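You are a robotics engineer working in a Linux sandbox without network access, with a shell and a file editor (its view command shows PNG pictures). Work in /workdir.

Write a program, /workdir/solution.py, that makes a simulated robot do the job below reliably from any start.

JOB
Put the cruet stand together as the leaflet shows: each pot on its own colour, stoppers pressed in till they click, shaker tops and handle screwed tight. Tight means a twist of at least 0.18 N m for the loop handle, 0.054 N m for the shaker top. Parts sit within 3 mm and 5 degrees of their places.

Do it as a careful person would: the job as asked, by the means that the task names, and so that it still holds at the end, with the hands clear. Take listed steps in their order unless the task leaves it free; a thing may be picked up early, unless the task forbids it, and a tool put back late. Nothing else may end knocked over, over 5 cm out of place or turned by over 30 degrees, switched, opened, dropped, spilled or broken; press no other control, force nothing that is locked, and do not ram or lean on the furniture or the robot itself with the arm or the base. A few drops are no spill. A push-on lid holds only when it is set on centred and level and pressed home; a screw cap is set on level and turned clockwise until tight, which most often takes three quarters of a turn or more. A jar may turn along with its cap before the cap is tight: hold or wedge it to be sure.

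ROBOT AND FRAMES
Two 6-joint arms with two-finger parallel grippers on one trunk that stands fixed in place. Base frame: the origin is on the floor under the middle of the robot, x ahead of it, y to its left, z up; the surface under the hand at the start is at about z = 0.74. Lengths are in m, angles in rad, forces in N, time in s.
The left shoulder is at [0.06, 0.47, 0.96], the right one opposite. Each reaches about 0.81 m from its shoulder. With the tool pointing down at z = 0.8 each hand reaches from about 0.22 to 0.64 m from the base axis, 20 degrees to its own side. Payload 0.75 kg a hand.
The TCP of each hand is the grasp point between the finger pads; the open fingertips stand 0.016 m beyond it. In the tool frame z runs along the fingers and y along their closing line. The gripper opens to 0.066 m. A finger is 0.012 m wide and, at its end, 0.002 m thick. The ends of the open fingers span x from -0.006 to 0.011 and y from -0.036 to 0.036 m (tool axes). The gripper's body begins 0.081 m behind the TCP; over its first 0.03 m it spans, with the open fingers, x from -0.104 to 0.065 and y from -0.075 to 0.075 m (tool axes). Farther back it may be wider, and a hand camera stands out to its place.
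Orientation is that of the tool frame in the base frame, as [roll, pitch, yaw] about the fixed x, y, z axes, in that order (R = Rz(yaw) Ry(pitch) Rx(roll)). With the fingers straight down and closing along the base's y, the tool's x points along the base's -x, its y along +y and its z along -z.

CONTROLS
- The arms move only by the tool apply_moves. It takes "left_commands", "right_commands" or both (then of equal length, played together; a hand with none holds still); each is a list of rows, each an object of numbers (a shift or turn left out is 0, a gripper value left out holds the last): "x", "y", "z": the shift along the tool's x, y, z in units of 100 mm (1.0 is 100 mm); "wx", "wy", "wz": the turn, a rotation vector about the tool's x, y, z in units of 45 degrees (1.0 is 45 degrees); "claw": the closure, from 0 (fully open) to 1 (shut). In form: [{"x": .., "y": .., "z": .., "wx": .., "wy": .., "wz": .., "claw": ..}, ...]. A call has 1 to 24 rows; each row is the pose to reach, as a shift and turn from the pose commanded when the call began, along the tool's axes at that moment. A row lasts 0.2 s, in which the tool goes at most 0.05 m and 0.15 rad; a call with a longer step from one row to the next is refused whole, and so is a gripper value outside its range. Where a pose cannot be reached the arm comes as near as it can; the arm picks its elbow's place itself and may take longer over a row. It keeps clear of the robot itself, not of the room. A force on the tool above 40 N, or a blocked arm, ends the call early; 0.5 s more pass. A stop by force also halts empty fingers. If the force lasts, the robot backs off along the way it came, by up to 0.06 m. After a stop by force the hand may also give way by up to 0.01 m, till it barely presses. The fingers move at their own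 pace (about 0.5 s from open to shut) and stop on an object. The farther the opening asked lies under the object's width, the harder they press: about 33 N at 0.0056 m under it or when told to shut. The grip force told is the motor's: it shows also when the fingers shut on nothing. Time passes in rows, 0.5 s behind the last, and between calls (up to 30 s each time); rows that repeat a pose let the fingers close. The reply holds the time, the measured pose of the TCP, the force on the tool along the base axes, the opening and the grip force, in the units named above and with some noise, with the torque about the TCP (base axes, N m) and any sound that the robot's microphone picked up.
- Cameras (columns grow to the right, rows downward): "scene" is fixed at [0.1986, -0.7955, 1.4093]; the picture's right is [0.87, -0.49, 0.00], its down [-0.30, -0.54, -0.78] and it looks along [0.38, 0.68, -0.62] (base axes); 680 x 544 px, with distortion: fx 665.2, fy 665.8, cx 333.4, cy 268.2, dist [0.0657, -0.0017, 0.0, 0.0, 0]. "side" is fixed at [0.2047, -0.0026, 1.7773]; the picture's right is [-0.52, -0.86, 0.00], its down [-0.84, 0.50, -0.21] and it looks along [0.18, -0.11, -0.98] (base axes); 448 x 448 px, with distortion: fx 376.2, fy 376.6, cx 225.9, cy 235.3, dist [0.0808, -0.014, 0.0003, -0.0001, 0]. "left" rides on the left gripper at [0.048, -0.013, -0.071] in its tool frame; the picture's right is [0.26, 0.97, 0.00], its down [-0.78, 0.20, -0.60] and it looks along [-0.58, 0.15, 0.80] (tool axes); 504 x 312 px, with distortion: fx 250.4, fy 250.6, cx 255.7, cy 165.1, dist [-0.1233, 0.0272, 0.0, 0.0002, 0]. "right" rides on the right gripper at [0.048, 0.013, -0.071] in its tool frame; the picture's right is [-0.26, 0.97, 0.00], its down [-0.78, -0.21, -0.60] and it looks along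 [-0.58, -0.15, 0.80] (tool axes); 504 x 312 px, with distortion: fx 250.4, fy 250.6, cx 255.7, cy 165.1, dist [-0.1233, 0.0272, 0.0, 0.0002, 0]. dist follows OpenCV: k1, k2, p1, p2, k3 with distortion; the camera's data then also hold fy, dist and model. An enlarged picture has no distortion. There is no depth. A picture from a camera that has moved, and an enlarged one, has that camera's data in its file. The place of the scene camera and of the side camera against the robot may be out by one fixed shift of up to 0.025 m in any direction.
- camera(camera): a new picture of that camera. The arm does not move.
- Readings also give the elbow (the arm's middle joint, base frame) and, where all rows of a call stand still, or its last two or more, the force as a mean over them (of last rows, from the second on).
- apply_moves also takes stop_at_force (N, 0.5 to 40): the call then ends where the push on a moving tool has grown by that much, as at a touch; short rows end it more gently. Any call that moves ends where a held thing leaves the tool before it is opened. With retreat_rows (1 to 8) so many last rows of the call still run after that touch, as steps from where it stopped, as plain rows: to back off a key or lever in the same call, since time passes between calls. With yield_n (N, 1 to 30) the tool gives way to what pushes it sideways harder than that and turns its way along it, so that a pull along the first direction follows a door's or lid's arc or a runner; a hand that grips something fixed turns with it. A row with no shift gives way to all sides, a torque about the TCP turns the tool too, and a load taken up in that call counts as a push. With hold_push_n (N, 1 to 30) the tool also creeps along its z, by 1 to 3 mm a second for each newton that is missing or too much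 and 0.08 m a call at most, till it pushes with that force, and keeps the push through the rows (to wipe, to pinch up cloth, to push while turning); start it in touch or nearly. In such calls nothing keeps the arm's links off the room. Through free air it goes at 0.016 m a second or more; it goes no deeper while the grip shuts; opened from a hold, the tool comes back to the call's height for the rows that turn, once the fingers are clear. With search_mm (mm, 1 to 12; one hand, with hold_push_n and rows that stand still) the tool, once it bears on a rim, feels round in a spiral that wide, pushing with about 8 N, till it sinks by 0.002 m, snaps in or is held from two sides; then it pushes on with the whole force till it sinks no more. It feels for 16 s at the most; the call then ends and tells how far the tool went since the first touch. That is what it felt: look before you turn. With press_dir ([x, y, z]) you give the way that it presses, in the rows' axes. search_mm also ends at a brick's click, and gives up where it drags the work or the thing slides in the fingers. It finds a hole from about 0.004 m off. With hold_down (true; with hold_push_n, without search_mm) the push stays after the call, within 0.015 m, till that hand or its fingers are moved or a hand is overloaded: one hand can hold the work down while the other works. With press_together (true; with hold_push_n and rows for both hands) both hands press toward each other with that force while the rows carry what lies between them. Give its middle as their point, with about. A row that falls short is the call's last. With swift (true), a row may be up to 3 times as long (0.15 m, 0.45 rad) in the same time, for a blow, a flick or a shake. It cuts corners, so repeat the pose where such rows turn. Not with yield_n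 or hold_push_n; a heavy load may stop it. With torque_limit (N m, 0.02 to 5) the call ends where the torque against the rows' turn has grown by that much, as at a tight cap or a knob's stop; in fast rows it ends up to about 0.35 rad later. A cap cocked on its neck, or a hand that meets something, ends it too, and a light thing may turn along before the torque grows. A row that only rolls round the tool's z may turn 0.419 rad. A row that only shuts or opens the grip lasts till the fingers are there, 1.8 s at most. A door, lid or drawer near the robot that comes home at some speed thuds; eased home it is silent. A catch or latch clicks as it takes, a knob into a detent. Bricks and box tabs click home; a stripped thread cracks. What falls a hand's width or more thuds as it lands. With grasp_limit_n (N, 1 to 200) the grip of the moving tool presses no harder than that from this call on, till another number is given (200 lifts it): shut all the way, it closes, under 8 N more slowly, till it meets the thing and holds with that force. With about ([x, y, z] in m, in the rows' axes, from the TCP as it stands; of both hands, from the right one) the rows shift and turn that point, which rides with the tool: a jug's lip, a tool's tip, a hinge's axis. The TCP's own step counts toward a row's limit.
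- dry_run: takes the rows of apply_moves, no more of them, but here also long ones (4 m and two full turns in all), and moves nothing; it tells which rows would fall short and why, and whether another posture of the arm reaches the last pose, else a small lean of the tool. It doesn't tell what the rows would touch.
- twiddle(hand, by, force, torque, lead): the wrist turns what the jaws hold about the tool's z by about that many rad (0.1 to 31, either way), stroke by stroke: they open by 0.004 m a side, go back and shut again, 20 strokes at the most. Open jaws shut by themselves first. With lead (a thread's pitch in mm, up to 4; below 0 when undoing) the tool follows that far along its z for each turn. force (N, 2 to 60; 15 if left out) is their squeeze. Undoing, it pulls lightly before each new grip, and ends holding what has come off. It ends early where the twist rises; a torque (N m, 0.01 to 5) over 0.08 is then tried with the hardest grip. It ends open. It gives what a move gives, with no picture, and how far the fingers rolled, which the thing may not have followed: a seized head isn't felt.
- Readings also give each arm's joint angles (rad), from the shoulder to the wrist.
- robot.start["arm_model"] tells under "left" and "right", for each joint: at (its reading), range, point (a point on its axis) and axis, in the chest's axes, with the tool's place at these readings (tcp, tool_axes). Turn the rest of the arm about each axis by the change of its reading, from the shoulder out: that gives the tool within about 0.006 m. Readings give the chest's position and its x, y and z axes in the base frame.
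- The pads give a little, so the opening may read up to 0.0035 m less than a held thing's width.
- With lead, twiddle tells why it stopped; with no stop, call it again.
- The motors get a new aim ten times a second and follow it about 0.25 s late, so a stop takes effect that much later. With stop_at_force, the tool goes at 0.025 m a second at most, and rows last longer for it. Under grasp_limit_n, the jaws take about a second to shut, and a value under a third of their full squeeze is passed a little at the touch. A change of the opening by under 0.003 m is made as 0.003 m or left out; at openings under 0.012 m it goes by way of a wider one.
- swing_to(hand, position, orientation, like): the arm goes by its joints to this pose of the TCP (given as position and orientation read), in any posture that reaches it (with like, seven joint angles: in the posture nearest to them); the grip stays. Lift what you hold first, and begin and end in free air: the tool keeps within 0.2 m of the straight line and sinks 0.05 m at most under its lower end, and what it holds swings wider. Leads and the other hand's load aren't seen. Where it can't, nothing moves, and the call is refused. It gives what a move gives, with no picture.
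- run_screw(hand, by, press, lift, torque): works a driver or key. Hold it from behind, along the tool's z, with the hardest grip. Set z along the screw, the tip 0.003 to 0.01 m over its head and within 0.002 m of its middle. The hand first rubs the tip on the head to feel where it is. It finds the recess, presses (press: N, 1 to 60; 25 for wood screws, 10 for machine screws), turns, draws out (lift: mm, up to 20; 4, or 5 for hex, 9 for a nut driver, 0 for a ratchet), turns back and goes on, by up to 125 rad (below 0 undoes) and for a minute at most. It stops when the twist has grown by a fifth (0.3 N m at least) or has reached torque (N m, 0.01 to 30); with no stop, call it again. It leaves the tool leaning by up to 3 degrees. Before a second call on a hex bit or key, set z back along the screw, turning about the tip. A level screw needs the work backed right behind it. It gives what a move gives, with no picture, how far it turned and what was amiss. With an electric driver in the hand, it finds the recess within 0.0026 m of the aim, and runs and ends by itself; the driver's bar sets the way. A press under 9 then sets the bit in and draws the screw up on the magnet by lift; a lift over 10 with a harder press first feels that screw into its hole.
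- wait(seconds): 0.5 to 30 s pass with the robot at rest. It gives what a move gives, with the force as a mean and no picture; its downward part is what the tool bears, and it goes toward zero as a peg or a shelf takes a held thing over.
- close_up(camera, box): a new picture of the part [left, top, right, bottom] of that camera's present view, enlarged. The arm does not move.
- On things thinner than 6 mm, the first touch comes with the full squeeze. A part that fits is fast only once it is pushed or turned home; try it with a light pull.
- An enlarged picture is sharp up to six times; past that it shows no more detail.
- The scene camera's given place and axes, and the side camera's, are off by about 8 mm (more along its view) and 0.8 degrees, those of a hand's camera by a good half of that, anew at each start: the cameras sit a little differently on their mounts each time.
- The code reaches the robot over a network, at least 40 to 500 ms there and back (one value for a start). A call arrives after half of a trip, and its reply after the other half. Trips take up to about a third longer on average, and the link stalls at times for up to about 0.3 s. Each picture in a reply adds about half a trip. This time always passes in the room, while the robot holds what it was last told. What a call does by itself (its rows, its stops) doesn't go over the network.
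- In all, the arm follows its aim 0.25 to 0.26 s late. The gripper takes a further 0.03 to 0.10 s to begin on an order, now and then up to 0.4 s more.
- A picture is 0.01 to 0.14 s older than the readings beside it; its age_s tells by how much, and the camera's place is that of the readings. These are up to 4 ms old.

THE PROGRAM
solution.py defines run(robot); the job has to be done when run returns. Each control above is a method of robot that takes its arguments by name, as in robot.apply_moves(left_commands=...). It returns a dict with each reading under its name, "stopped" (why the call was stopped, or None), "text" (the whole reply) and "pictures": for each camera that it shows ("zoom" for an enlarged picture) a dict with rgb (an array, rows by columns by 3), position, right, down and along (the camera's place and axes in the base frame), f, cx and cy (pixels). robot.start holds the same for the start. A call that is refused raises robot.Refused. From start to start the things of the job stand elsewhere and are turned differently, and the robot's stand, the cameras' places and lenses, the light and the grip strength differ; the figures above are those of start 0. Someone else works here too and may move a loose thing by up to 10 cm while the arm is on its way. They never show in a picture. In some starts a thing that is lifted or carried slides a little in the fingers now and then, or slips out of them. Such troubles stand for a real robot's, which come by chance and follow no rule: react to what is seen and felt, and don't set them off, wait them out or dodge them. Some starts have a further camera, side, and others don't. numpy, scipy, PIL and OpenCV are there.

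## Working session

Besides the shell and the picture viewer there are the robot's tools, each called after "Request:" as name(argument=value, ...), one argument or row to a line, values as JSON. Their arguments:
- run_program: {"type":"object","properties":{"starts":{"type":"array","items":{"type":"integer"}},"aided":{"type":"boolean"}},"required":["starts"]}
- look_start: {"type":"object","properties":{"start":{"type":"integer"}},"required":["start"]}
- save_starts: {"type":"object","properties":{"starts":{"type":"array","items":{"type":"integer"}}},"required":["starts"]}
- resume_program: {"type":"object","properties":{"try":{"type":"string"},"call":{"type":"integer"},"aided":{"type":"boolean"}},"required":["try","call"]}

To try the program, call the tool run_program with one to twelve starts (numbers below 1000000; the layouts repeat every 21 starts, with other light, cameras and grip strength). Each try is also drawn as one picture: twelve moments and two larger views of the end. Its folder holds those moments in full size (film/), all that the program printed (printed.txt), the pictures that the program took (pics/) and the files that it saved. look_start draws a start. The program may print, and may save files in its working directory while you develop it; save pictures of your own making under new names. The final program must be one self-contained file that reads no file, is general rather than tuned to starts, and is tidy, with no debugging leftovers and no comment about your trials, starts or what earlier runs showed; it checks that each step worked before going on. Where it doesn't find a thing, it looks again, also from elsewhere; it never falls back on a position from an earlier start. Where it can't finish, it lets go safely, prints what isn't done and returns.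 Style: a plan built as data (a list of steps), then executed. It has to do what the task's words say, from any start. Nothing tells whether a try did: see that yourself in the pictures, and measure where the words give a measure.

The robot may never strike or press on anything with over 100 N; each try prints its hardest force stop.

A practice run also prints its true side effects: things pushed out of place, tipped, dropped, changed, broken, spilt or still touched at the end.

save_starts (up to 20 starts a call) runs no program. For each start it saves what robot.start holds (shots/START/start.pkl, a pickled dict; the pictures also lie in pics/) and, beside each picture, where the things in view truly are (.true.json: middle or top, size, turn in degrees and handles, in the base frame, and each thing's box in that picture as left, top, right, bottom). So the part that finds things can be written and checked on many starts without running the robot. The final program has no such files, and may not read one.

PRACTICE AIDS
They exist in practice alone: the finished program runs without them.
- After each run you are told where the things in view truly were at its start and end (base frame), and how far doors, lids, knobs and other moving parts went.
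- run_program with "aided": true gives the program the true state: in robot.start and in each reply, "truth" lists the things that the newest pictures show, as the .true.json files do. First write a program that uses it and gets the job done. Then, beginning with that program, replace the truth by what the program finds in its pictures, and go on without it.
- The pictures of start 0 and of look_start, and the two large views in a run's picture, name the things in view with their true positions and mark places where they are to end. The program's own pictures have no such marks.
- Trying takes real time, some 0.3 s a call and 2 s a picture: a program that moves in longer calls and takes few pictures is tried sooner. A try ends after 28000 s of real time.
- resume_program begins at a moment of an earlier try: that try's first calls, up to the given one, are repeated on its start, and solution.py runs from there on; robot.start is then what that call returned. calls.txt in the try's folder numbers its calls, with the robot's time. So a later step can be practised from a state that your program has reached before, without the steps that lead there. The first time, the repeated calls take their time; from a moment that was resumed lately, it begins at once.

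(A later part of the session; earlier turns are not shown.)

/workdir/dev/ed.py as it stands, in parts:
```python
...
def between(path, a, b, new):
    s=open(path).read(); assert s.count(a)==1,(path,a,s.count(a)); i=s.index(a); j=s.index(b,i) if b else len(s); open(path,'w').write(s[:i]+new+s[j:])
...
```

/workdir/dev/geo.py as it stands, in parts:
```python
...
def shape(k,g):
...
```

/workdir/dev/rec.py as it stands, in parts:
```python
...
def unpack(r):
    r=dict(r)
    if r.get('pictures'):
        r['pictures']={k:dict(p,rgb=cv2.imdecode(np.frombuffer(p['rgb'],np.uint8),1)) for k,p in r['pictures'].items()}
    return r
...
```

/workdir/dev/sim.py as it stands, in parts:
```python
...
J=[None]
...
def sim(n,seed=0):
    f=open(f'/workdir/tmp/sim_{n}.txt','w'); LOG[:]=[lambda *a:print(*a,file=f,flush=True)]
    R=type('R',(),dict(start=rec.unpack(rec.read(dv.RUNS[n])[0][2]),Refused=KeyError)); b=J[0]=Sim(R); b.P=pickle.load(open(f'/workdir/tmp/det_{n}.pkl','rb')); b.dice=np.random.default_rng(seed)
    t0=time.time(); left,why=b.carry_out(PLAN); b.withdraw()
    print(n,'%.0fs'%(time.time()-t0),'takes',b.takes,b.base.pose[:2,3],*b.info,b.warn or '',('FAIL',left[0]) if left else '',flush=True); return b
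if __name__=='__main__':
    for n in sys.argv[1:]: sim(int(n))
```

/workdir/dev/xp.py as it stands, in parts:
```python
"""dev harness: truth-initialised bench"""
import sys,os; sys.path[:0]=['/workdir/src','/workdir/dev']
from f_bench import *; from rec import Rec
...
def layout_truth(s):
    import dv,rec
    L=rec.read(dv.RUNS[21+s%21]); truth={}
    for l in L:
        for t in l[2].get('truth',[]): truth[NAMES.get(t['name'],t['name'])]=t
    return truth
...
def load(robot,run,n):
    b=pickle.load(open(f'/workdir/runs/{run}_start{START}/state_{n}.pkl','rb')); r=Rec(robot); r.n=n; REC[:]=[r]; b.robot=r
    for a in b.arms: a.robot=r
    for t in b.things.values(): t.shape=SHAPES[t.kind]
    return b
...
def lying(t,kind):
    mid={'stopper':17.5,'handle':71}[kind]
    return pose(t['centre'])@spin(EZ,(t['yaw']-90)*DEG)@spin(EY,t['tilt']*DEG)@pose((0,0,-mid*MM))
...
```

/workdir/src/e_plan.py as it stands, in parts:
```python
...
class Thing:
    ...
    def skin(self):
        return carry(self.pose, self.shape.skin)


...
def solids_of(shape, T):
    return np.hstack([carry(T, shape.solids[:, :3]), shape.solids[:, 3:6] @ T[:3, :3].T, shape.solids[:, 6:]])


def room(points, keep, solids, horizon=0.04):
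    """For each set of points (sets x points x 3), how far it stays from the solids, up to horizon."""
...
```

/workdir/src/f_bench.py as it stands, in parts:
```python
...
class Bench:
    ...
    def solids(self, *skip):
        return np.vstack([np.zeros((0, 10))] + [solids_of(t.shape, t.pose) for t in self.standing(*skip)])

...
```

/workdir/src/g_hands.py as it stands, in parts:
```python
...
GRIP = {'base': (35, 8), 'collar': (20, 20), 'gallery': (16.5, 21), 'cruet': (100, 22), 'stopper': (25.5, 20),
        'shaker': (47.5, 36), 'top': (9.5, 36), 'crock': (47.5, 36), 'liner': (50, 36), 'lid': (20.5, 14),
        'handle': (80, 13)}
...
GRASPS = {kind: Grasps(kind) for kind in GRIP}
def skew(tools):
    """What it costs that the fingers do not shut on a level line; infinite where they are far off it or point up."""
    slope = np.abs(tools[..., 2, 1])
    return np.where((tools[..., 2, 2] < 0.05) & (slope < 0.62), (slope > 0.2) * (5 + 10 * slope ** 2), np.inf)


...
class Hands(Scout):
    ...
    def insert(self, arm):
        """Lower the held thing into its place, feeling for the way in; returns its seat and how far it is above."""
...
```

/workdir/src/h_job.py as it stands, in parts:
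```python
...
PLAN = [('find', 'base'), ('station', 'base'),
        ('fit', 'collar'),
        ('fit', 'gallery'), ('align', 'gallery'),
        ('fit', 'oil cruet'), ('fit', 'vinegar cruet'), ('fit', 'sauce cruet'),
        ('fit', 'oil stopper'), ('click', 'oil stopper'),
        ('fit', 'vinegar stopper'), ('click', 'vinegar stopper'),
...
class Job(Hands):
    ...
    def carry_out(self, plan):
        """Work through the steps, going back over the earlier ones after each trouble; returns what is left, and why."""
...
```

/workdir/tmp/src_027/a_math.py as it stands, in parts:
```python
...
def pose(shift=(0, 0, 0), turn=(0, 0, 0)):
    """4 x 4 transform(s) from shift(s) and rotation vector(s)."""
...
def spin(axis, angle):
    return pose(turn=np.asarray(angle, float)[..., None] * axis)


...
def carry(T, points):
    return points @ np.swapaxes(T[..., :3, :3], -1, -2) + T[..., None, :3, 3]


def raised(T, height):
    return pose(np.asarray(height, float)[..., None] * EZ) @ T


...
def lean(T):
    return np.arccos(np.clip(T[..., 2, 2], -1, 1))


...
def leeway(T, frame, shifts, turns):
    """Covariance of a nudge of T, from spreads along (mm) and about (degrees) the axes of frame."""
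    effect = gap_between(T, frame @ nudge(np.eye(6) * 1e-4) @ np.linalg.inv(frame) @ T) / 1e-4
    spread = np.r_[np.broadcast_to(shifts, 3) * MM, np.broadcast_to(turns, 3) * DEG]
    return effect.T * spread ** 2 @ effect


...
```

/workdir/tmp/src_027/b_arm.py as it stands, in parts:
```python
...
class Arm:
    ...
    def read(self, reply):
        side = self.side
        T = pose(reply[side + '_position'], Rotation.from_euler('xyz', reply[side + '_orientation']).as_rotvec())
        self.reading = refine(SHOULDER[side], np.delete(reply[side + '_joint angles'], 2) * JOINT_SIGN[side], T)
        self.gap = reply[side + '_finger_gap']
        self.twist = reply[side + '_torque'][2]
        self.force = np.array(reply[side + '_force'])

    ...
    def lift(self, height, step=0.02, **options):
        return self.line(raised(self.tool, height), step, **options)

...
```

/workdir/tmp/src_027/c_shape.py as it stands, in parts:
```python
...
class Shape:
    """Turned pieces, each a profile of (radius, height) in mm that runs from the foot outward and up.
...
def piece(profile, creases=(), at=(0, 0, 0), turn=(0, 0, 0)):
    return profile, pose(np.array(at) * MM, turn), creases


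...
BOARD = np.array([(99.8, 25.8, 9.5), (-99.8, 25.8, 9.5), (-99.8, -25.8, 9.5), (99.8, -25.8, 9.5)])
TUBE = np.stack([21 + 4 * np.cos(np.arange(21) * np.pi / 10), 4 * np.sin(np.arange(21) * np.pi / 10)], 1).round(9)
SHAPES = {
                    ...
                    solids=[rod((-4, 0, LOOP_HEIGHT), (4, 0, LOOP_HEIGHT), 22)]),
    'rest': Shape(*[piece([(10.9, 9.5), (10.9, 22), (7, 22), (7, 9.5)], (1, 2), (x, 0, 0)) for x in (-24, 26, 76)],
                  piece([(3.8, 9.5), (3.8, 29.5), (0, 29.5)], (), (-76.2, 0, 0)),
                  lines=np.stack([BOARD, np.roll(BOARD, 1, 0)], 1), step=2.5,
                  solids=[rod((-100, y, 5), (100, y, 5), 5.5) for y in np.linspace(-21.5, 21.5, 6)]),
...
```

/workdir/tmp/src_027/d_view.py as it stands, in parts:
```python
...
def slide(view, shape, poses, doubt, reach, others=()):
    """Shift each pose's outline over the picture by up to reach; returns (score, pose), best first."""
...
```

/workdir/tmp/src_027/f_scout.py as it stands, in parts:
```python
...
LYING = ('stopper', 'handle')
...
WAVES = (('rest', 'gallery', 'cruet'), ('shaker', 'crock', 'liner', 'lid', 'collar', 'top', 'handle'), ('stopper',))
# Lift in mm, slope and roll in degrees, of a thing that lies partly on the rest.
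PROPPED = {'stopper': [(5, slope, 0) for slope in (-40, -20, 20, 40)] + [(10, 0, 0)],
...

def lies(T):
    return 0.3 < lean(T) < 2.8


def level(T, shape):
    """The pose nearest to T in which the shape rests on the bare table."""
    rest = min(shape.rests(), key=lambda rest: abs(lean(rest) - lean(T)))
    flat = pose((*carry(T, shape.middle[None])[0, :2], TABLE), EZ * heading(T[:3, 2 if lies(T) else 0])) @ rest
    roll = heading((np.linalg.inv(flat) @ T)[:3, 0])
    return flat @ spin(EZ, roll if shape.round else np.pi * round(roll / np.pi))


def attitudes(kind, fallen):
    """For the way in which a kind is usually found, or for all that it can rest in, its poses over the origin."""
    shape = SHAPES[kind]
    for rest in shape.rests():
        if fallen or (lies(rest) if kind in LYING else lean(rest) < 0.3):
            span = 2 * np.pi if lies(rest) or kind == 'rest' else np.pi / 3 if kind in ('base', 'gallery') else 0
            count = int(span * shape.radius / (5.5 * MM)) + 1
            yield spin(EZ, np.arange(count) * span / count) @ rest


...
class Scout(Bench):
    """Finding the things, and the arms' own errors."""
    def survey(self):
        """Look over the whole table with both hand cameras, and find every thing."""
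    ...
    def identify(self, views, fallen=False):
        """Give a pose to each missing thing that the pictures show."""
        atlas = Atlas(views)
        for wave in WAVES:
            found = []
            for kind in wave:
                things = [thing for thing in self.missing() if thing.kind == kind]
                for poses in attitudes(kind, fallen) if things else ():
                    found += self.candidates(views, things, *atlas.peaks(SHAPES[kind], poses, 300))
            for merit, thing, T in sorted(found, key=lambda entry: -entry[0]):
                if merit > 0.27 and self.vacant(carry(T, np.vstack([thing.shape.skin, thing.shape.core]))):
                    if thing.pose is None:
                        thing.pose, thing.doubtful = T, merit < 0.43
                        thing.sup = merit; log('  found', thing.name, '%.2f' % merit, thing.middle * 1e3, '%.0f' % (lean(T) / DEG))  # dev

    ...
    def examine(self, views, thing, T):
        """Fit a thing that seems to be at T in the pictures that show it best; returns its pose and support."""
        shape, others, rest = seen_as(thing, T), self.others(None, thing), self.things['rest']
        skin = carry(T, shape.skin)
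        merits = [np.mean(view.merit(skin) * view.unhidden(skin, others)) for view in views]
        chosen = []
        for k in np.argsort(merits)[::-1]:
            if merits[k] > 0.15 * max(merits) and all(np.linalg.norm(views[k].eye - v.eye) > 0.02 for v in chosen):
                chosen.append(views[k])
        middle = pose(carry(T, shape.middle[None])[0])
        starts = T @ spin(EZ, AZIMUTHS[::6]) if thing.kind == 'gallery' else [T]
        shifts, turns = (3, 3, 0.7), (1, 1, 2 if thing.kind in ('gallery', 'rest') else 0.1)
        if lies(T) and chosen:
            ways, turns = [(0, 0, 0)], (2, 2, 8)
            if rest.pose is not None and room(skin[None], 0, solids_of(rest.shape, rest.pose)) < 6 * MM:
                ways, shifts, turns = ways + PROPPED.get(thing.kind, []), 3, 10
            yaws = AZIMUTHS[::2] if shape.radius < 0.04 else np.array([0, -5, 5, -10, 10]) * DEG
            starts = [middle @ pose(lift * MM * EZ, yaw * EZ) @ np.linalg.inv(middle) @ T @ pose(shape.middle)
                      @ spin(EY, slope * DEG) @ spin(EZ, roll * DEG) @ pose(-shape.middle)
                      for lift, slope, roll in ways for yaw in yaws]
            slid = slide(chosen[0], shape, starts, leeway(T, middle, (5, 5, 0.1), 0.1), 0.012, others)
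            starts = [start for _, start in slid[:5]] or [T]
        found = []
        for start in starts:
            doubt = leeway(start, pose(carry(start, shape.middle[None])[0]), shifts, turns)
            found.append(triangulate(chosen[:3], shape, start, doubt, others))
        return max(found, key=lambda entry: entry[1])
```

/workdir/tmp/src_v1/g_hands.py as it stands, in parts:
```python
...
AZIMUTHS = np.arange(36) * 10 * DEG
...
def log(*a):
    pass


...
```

```bash
cd /workdir && cat > tmp/t11.py <<'E'
import sys; sys.path[:0]=[sys.argv[1],'/workdir/dev']
import f_scout; from f_scout import *
import xp,pickle,time,rec; from sv import survey,RUNS
np.set_printoptions(precision=1,suppress=True,linewidth=220)
rng=np.random.default_rng(0)
for s in range(21,42):
    TR=xp.layout_truth(s); P=pickle.load(open(f'tmp/det_{s}.pkl','rb'))
    names=[n for n in TR if (n=='handle' or 'stopper' in n) and TR[n]['centre'][2]>(.7485 if n=='handle' else .7507)]
    if not names: continue
    rig,D,truth=survey(s); views=[vs[i] for vs in D['survey'] for i in (0,1,3)]
    b=Scout(type('R',(),dict(start=rec.unpack(rec.read(RUNS[s])[0][2])))); b.arms=rig.arms
    for n,(T,_) in P.items(): b.things[n].pose=T
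    for n in names:
        t=b.things[n]; tr=TR[n]; X=xp.lying(tr,t.kind); out=[]; t0=time.time()
        for k in range(3):
            m=pose(tr['centre']); L=level(pose((*rng.normal(0,.002,2),0))@m@spin(EZ,rng.normal(0,.04))@np.linalg.inv(m)@X@spin(EZ,np.pi*0),t.shape)
            T,sup=b.examine(views,t,L); e=(carry(T,t.shape.middle[None])[0]-tr['centre'])*1e3
            out.append('%.2f xy %.0f z %+.1f t %+.0f r %3.0f'%(sup,np.hypot(*e[:2]),e[2],lean(T)/DEG-tr['tilt'],np.arcsin(T[2,1])/DEG*(n=='handle')))
        print(s,n[:6],'%.0f %d'%(tr['centre'][2]*1e3,tr['tilt']),*out,'%.1fs'%((time.time()-t0)/3),sep=' | ',flush=True)
E
cat > tmp/e3.py <<'E'
import sys; sys.path.insert(0,'/workdir/dev'); from ed import *
between(S,"# Lift in mm, slope","\n\ndef lies(T)","")
sub(S,"def attitudes(kind, fallen):",'''def propped(T, shape, rest):
    """The pose in which the shape comes to lie where T is, with the wooden rest under a part of it."""
    T = level(T, shape)
    for _ in range(2):
        points, middle = carry(T, shape.points), carry(T, shape.middle[None])[0]
        local = carry(np.linalg.inv(rest.pose), points) / MM
        ground = BOARD[0, 2] * (np.abs(local[:, :2]) < BOARD[0, :2] - 1).all(1)
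        for x, radius, height in KNOBS:
            ground[np.hypot(local[:, 0] - x, local[:, 1]) < radius - 1] = height
        planes = ConvexHull(np.c_[(points - middle)[:, :2], TABLE + ground * MM - points[:, 2]]).equations
        planes = planes[planes[:, 2] > 0.7]
        a, b, _, d = max(planes / planes[:, 2:3], key=lambda plane: plane[3])
        T = pose(middle - d * EZ, (-b, a, 0)) @ pose(-middle) @ T
    return T


def attitudes(kind, fallen):''')
sub(C,"TUBE = np","""# Place along the board, radius and height of the rest's peg and of its sockets.
KNOBS = ((-76.2, 3.8, 29.5), (-24, 10.9, 22), (26, 10.9, 22), (76, 10.9, 22))
TUBE = np""")
between(C,"    'rest': Shape(","                  lines=np.stack([BOARD","""    'rest': Shape(*[piece([(r, 9.5), (r, h), (7, h), (7, 9.5)], (1, 2), (x, 0, 0)) for x, r, h in KNOBS[1:]],
                  *[piece([(r, 9.5), (r, h), (0, h)], (), (x, 0, 0)) for x, r, h in KNOBS[:1]],
""")
between(S,"        if lies(T) and chosen:","        found = []\n        for start in starts:",'''        if lies(T) and chosen:
            yaws = AZIMUTHS[::2] if shape.radius < 0.04 else np.array([0, -5, 5, -10, 10]) * DEG
            starts, turns = list(middle @ spin(EZ, yaws) @ np.linalg.inv(middle) @ T), (2, 2, 8)
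            on_rest = rest.pose is not None and room(skin[None], 0, solids_of(rest.shape, rest.pose)) < 6 * MM
            if on_rest:
                starts += [propped(start, shape, rest) for start in starts]
            slid = slide(chosen[0], shape, starts, leeway(T, middle, (5, 5, 0.1), 0.1), 0.012, others)
            starts = [start for _, start in slid[:5]] or [T]
            if on_rest:
                rolls = spin(EZ, np.array([0] if shape.round else [0, -0.3, 0.3]))
                starts, turns = [T for start in starts[:4] for T in propped(start, shape, rest) @ rolls], 6
''')
E
python3 tmp/e3.py; export OMP_NUM_THREADS=1; (python3 tmp/t11.py /workdir/tmp/src_027 > tmp/o1.txt 2>&1 & python3 tmp/t11.py /workdir/src > tmp/o2.txt 2>&1; wait); cat tmp/o1.txt; echo; cat tmp/o2.txt
```

```text
22 | handle | 750 91 | 0.47 xy 2 z +2.3 t +0 r  17 | 0.47 xy 2 z +2.1 t +0 r  17 | 0.47 xy 2 z +0.9 t +0 r  19 | 0.9s
23 | sauce  | 756 132 | 0.74 xy 0 z -2.7 t +2 r  -0 | 0.74 xy 0 z -3.0 t +2 r  -0 | 0.74 xy 0 z -2.6 t +2 r   0 | 0.7s
25 | handle | 753 98 | 0.50 xy 2 z -0.3 t -1 r  -1 | 0.49 xy 2 z -0.2 t -1 r  -1 | 0.47 xy 3 z -2.8 t -3 r   1 | 1.0s
27 | handle | 756 95 | 0.40 xy 1 z +0.5 t -0 r  18 | 0.40 xy 2 z +1.2 t -1 r  18 | 0.40 xy 1 z +0.4 t -0 r  18 | 0.9s
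28 | handle | 753 97 | 0.36 xy 1 z -1.5 t -2 r  -4 | 0.40 xy 1 z +0.8 t +0 r  11 | 0.42 xy 1 z +0.0 t +1 r -13 | 0.9s
29 | sauce  | 753 105 | 0.69 xy 0 z -2.2 t +3 r  -0 | 0.68 xy 0 z -1.9 t +3 r   0 | 0.68 xy 0 z -1.8 t +3 r   0 | 0.8s
30 | handle | 755 100 | 0.45 xy 2 z -0.9 t -1 r   4 | 0.45 xy 2 z -0.6 t -0 r   4 | 0.45 xy 2 z -0.8 t -1 r   4 | 1.0s
32 | handle | 753 89 | 0.34 xy 1 z +1.6 t +1 r  -1 | 0.34 xy 1 z -0.6 t -1 r  -3 | 0.34 xy 1 z -0.5 t -1 r  -3 | 1.0s
35 | handle | 753 98 | 0.45 xy 2 z +1.8 t -0 r  -1 | 0.45 xy 1 z +1.8 t -1 r  -1 | 0.45 xy 2 z +1.8 t -1 r  -1 | 1.1s
36 | handle | 756 87 | 0.50 xy 1 z +0.8 t +1 r  -2 | 0.50 xy 0 z -0.1 t +2 r  -1 | 0.50 xy 0 z -0.0 t +2 r  -1 | 1.1s
38 | handle | 752 90 | 0.44 xy 1 z +0.8 t -0 r -17 | 0.44 xy 1 z +0.5 t -0 r -21 | 0.41 xy 2 z +0.5 t +4 r -18 | 1.0s
39 | handle | 753 98 | 0.47 xy 2 z +0.8 t -0 r   3 | 0.47 xy 2 z +0.5 t -0 r   3 | 0.46 xy 2 z +1.3 t +0 r   4 | 1.0s
40 | oil st | 760 92 | 0.60 xy 1 z -0.8 t +2 r   0 | 0.60 xy 1 z -0.9 t +2 r  -0 | 0.60 xy 1 z -1.4 t +5 r   0 | 0.8s
41 | handle | 751 91 | 0.52 xy 1 z +0.9 t -1 r -18 | 0.42 xy 1 z +2.6 t +1 r -18 | 0.52 xy 1 z +0.3 t -1 r -19 | 1.0s

22 | handle | 750 91 | 0.47 xy 2 z +0.6 t +0 r  17 | 0.47 xy 2 z +0.6 t +0 r  17 | 0.47 xy 2 z +0.5 t +0 r  17 | 1.7s
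23 | sauce  | 756 132 | 0.44 xy 1 z -0.7 t -87 r  -0 | 0.40 xy 6 z +0.8 t -131 r  -0 | 0.72 xy 0 z -0.8 t +3 r   0 | 0.6s
25 | handle | 753 98 | 0.50 xy 2 z -0.2 t -1 r  -1 | 0.50 xy 2 z -0.1 t -1 r  -0 | 0.50 xy 2 z -0.2 t -1 r  -1 | 1.9s
27 | handle | 756 95 | 0.37 xy 3 z -0.1 t +2 r  13 | 0.37 xy 3 z -0.3 t +1 r  16 | 0.36 xy 3 z -0.1 t +2 r  16 | 1.9s
28 | handle | 753 97 | 0.42 xy 1 z -0.7 t +1 r -13 | 0.42 xy 1 z -0.7 t +1 r -13 | 0.42 xy 1 z -0.7 t +1 r -13 | 1.8s
29 | sauce  | 753 105 | 0.67 xy 0 z -1.3 t +2 r   0 | 0.67 xy 0 z -1.3 t +2 r   0 | 0.67 xy 0 z -1.4 t +2 r   0 | 0.7s
30 | handle | 755 100 | 0.45 xy 2 z -0.1 t -0 r   4 | 0.45 xy 2 z -0.1 t -0 r   4 | 0.45 xy 2 z -0.0 t -0 r   4 | 2.0s
32 | handle | 753 89 | 0.34 xy 1 z +0.6 t +1 r  -1 | 0.34 xy 1 z -0.2 t -1 r  -3 | 0.34 xy 1 z -0.2 t -1 r  -3 | 1.8s
35 | handle | 753 98 | 0.44 xy 2 z -0.1 t -1 r  -2 | 0.44 xy 1 z -0.1 t -1 r  -2 | 0.45 xy 1 z -0.1 t -1 r  -1 | 2.1s
36 | handle | 756 87 | 0.50 xy 1 z -0.5 t -1 r  -6 | 0.50 xy 1 z -0.4 t -1 r  -6 | 0.45 xy 1 z -1.8 t +1 r   8 | 1.8s
38 | handle | 752 90 | 0.44 xy 1 z +0.1 t +1 r -19 | 0.44 xy 1 z -0.3 t -0 r -21 | 0.44 xy 1 z +0.5 t -0 r -21 | 1.8s
39 | handle | 753 98 | 0.47 xy 2 z +0.8 t +0 r   3 | 0.47 xy 2 z +0.5 t -0 r   3 | 0.46 xy 2 z +1.0 t +0 r   3 | 1.8s
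40 | oil st | 760 92 | 0.60 xy 1 z -0.5 t +2 r  -0 | 0.60 xy 1 z -0.4 t +3 r  -0 | 0.60 xy 1 z -0.4 t +3 r  -0 | 0.7s
41 | handle | 751 91 | 0.51 xy 1 z +0.1 t -1 r -18 | 0.52 xy 1 z +0.1 t -1 r -18 | 0.52 xy 1 z +0.1 t -1 r -18 | 2.1s
```

```bash
cd /workdir && cat > tmp/e4.py <<'E'
import sys; sys.path.insert(0,'/workdir/dev'); from ed import *
sub(S,"""    T = level(T, shape)
    for _ in range(2):
        points, middle""","""    for _ in range(2):
        points, middle""")
sub(S,"""                starts += [propped(start, shape, rest) for start in starts]
""","""                slopes = pose(shape.middle, [(0, angle * DEG, 0) for angle in (-40, -20, 20, 40) if shape.round])
                starts += [propped(start, shape, rest) for start in starts] + [
                    raised(start @ slope @ pose(-shape.middle), 5 * MM) for start in starts for slope in slopes]
""".replace("[(0, angle * DEG, 0) for angle in (-40, -20, 20, 40) if shape.round]","np.array([-40, -20, 20, 40] * shape.round)[:, None] * DEG * EY"))
sub(S,"starts[:4] for T in","starts for T in")
E
python3 tmp/e4.py; export OMP_NUM_THREADS=1; python3 tmp/t11.py /workdir/src 2>&1 | grep -v handle
```

```text
23 | sauce  | 756 132 | 0.72 xy 0 z -0.9 t +3 r   0 | 0.73 xy 0 z -1.0 t +2 r  -0 | 0.73 xy 0 z -1.0 t +2 r  -0 | 1.0s
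29 | sauce  | 753 105 | 0.67 xy 0 z -1.1 t +2 r   0 | 0.67 xy 0 z -1.3 t +2 r   0 | 0.68 xy 0 z -1.3 t +2 r   0 | 1.0s
40 | oil st | 760 92 | 0.60 xy 1 z -0.5 t +2 r  -0 | 0.60 xy 1 z -0.4 t +3 r  -0 | 0.60 xy 1 z -0.4 t +3 r  -0 | 0.9s
```

```bash
cd /workdir
cat > dev/slip.py <<'E'
"""slip.py seed N... : drop each thing once after it was taken, and see whether the plan still gets through that step"""
from sim import *; import sim as SIM, copy
class Slip(Sim):
    shots=None
    def checkpoint(s): s.step+=1
    def take(s,thing,g):
        r=super().take(thing,g)
        if r and s.shots is not None and thing.kind not in('base','gallery'):
            shots,s.shots=s.shots,None; shots.append((clone(s),thing.name,s.step)); s.shots=shots
        return r
def clone(b): return copy.deepcopy(b,{id(x):x for x in [*SHAPES.values(),b.robot,*[a.first_picture for a in b.arms]]})
def fall(b,t,rng):
    rests=t.shape.rests(); L=np.array([lean(r)/DEG for r in rests])
    w=np.where(L<15,0 if t.kind in LYING else 3 if t.kind=='top' else .3,np.where(L>165,.03,1.)); rest=rests[rng.choice(len(L),p=w/w.sum())]
    for k in range(200):
        d=rng.uniform(0,.06)+t.shape.middle[2]*lies(rest)*(t.kind not in LYING); a=rng.uniform(0,7)
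        T=pose((*(t.middle[:2]+d*np.array([np.cos(a),np.sin(a)])),TABLE),EZ*rng.uniform(0,7))@rest
        if room(carry(T,t.shape.points)[None],0,b.solids(t))>1*MM and carry(T,t.shape.skin)[:,0].min()>.22: return T
def trial(n,seed):
    f=open(f'/workdir/tmp/slip_{n}.txt','w'); LOG[:]=[lambda *a:print(*a,file=f,flush=True)]; rng=np.random.default_rng([n,seed])
    R=type('R',(),dict(start=rec.unpack(rec.read(dv.RUNS[n])[0][2]),Refused=KeyError)); b=J[0]=Slip(R); b.P=pickle.load(open(f'/workdir/tmp/det_{n}.pkl','rb')); b.shots=[]; b.step=0
    t0=time.time(); left,why=b.carry_out(PLAN); print(n,'%.0fs'%(time.time()-t0),'takes',b.takes,*b.info,b.warn or '',('FAIL',left[0]) if left else '',flush=True)
    bad=[]
    for k,(c,name,step) in enumerate(b.shots):
        J[0]=c; t=c.things[name]; arm=[a for a in c.arms if a.load][0]; T=fall(c,t,rng)
        if T is None: continue
        c.target=0; arm.lift(.06); arm.load=None; t.pose=T; c.warn=[]; c.takes=0; log('######',k,name,t.middle,lean(T)/DEG); keep=clone(c)
        try: left,why=c.carry_out(PLAN[:step+1])
        except Exception as e: left,why=1,repr(e)
        if left or c.warn: bad.append('%d:%s@%.0f%s %s'%(k,name,lean(T)/DEG,t.middle[:2].round(2),'FAIL '+str(why)[:22] if left else 'warn '+c.warn[0][:18]))
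        if left:
            keep.robot=None
            for a in keep.arms: a.robot=None
            for x in keep.things.values(): x.shape=None
            pickle.dump((keep,name,step),open(f'/workdir/tmp/slip_{n}_{k}.pkl','wb'))
    print('   ',len(b.shots),'drops %.0fs'%(time.time()-t0),*bad,sep=' | ',flush=True)
if __name__=='__main__':
    for n in sys.argv[2:]: trial(int(n),int(sys.argv[1]))
E
OMP_NUM_THREADS=1 python3 - <<'E'
import sys; sys.path[:0]=['src']
from g_hands import *
for k in GRIP: print(k,[round(lean(r)/DEG) for r in SHAPES[k].rests()],GRASPS[k].usable.any(1).sum(),len(GRASPS[k].final))
E
export OMP_NUM_THREADS=1; (timeout 560 python3 dev/slip.py 0 21 22 23 > tmp/o1.txt 2>&1 & timeout 560 python3 dev/slip.py 0 30 32 41 > tmp/o2.txt 2>&1; wait); cat tmp/o1.txt tmp/o2.txt | cut -c1-600
```

```text
base [0] 32 72
collar [0, 90, 180] 124 124
gallery [0] 44 84
cruet [0, 90, 180] 135 156
stopper [0, 92, 180] 148 148
shaker [0, 90, 180] 148 156
top [0, 180] 112 112
crock [0, 90, 180] 160 160
liner [0, 85, 180] 157 160
lid [0, 127, 180] 130 160
handle [0, 94] 178 180
21 31s takes 18 second_top DRAG19 80 80 290  
30 53s takes 24 oil_cruet sauce_cruet oil_stopper first_top crock lid DRAG28 110 second_top 110 290  
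```

```bash
cd /workdir && wc -l src/* dev/* && cat dev/slip.py && tail -n 30 tmp/slip_21.txt tmp/slip_30.txt; ps aux | grep python | head
```

```text
      0 src/__pycache__
    146 src/a_math.py
    189 src/b_arm.py
    182 src/c_shape.py
    365 src/d_view.py
    135 src/e_plan.py
    138 src/f_bench.py
    316 src/f_scout.py
    447 src/g_hands.py
    356 src/h_job.py
      0 dev/DIM.json
      0 dev/G.json
      0 dev/__pycache__
     17 dev/arm.py
     12 dev/at0.py
     16 dev/at1.py
     39 dev/base.py
     13 dev/build.py
    189 dev/c_shape_dims.py
     22 dev/cal1.py
     27 dev/cal2.py
     11 dev/cal3.py
      8 dev/calls.py
     22 dev/col.py
      9 dev/cov.py
     16 dev/det0.py
     13 dev/det1.py
     34 dev/det2.py
      9 dev/det3.py
      1 dev/detall.sh
     29 dev/dim.py
     27 dev/dim2.py
     24 dev/dim3.py
     19 dev/dim4.py
     33 dev/dv.py
      5 dev/ed.py
     96 dev/eng.py
     11 dev/fing.py
     19 dev/fing2.py
     48 dev/fitgeo.py
     33 dev/fits.py
     62 dev/geo.py
     43 dev/handcal.py
     51 dev/harness.py
     70 dev/hc2.py
     41 dev/kin.py
     14 dev/lay.py
      6 dev/lay2.py
     12 dev/mont.py
     30 dev/mt.py
     16 dev/mv.py
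     17 dev/play.py
     31 dev/rec.py
     18 dev/show.py
     43 dev/sim.py
      1 dev/simall.sh
     12 dev/simplot.py
     38 dev/slip.py
     11 dev/st.py
      8 dev/st2.py
      8 dev/stiff.py
     24 dev/stiff2.py
     11 dev/still.py
     14 dev/sv.py
      5 dev/t0.py
      8 dev/t1.py
     15 dev/t2.py
     13 dev/t3.py
      7 dev/t4.py
     19 dev/t5.py
     17 dev/t6.py
      9 dev/t7.py
      9 dev/t8.py
     11 dev/t9.py
      3 dev/v1.py
     10 dev/v2.py
     16 dev/v3.py
     36 dev/veil.py
      6 dev/view.py
    111 dev/xp.py
     11 dev/zb.py
   3963 total
agent     9923  0.0  0.0   4320  2628 ?        S    22:23   0:00 grep pythonwc: src/__pycache__: Is a directory
wc: dev/__pycache__: Is a directory
```

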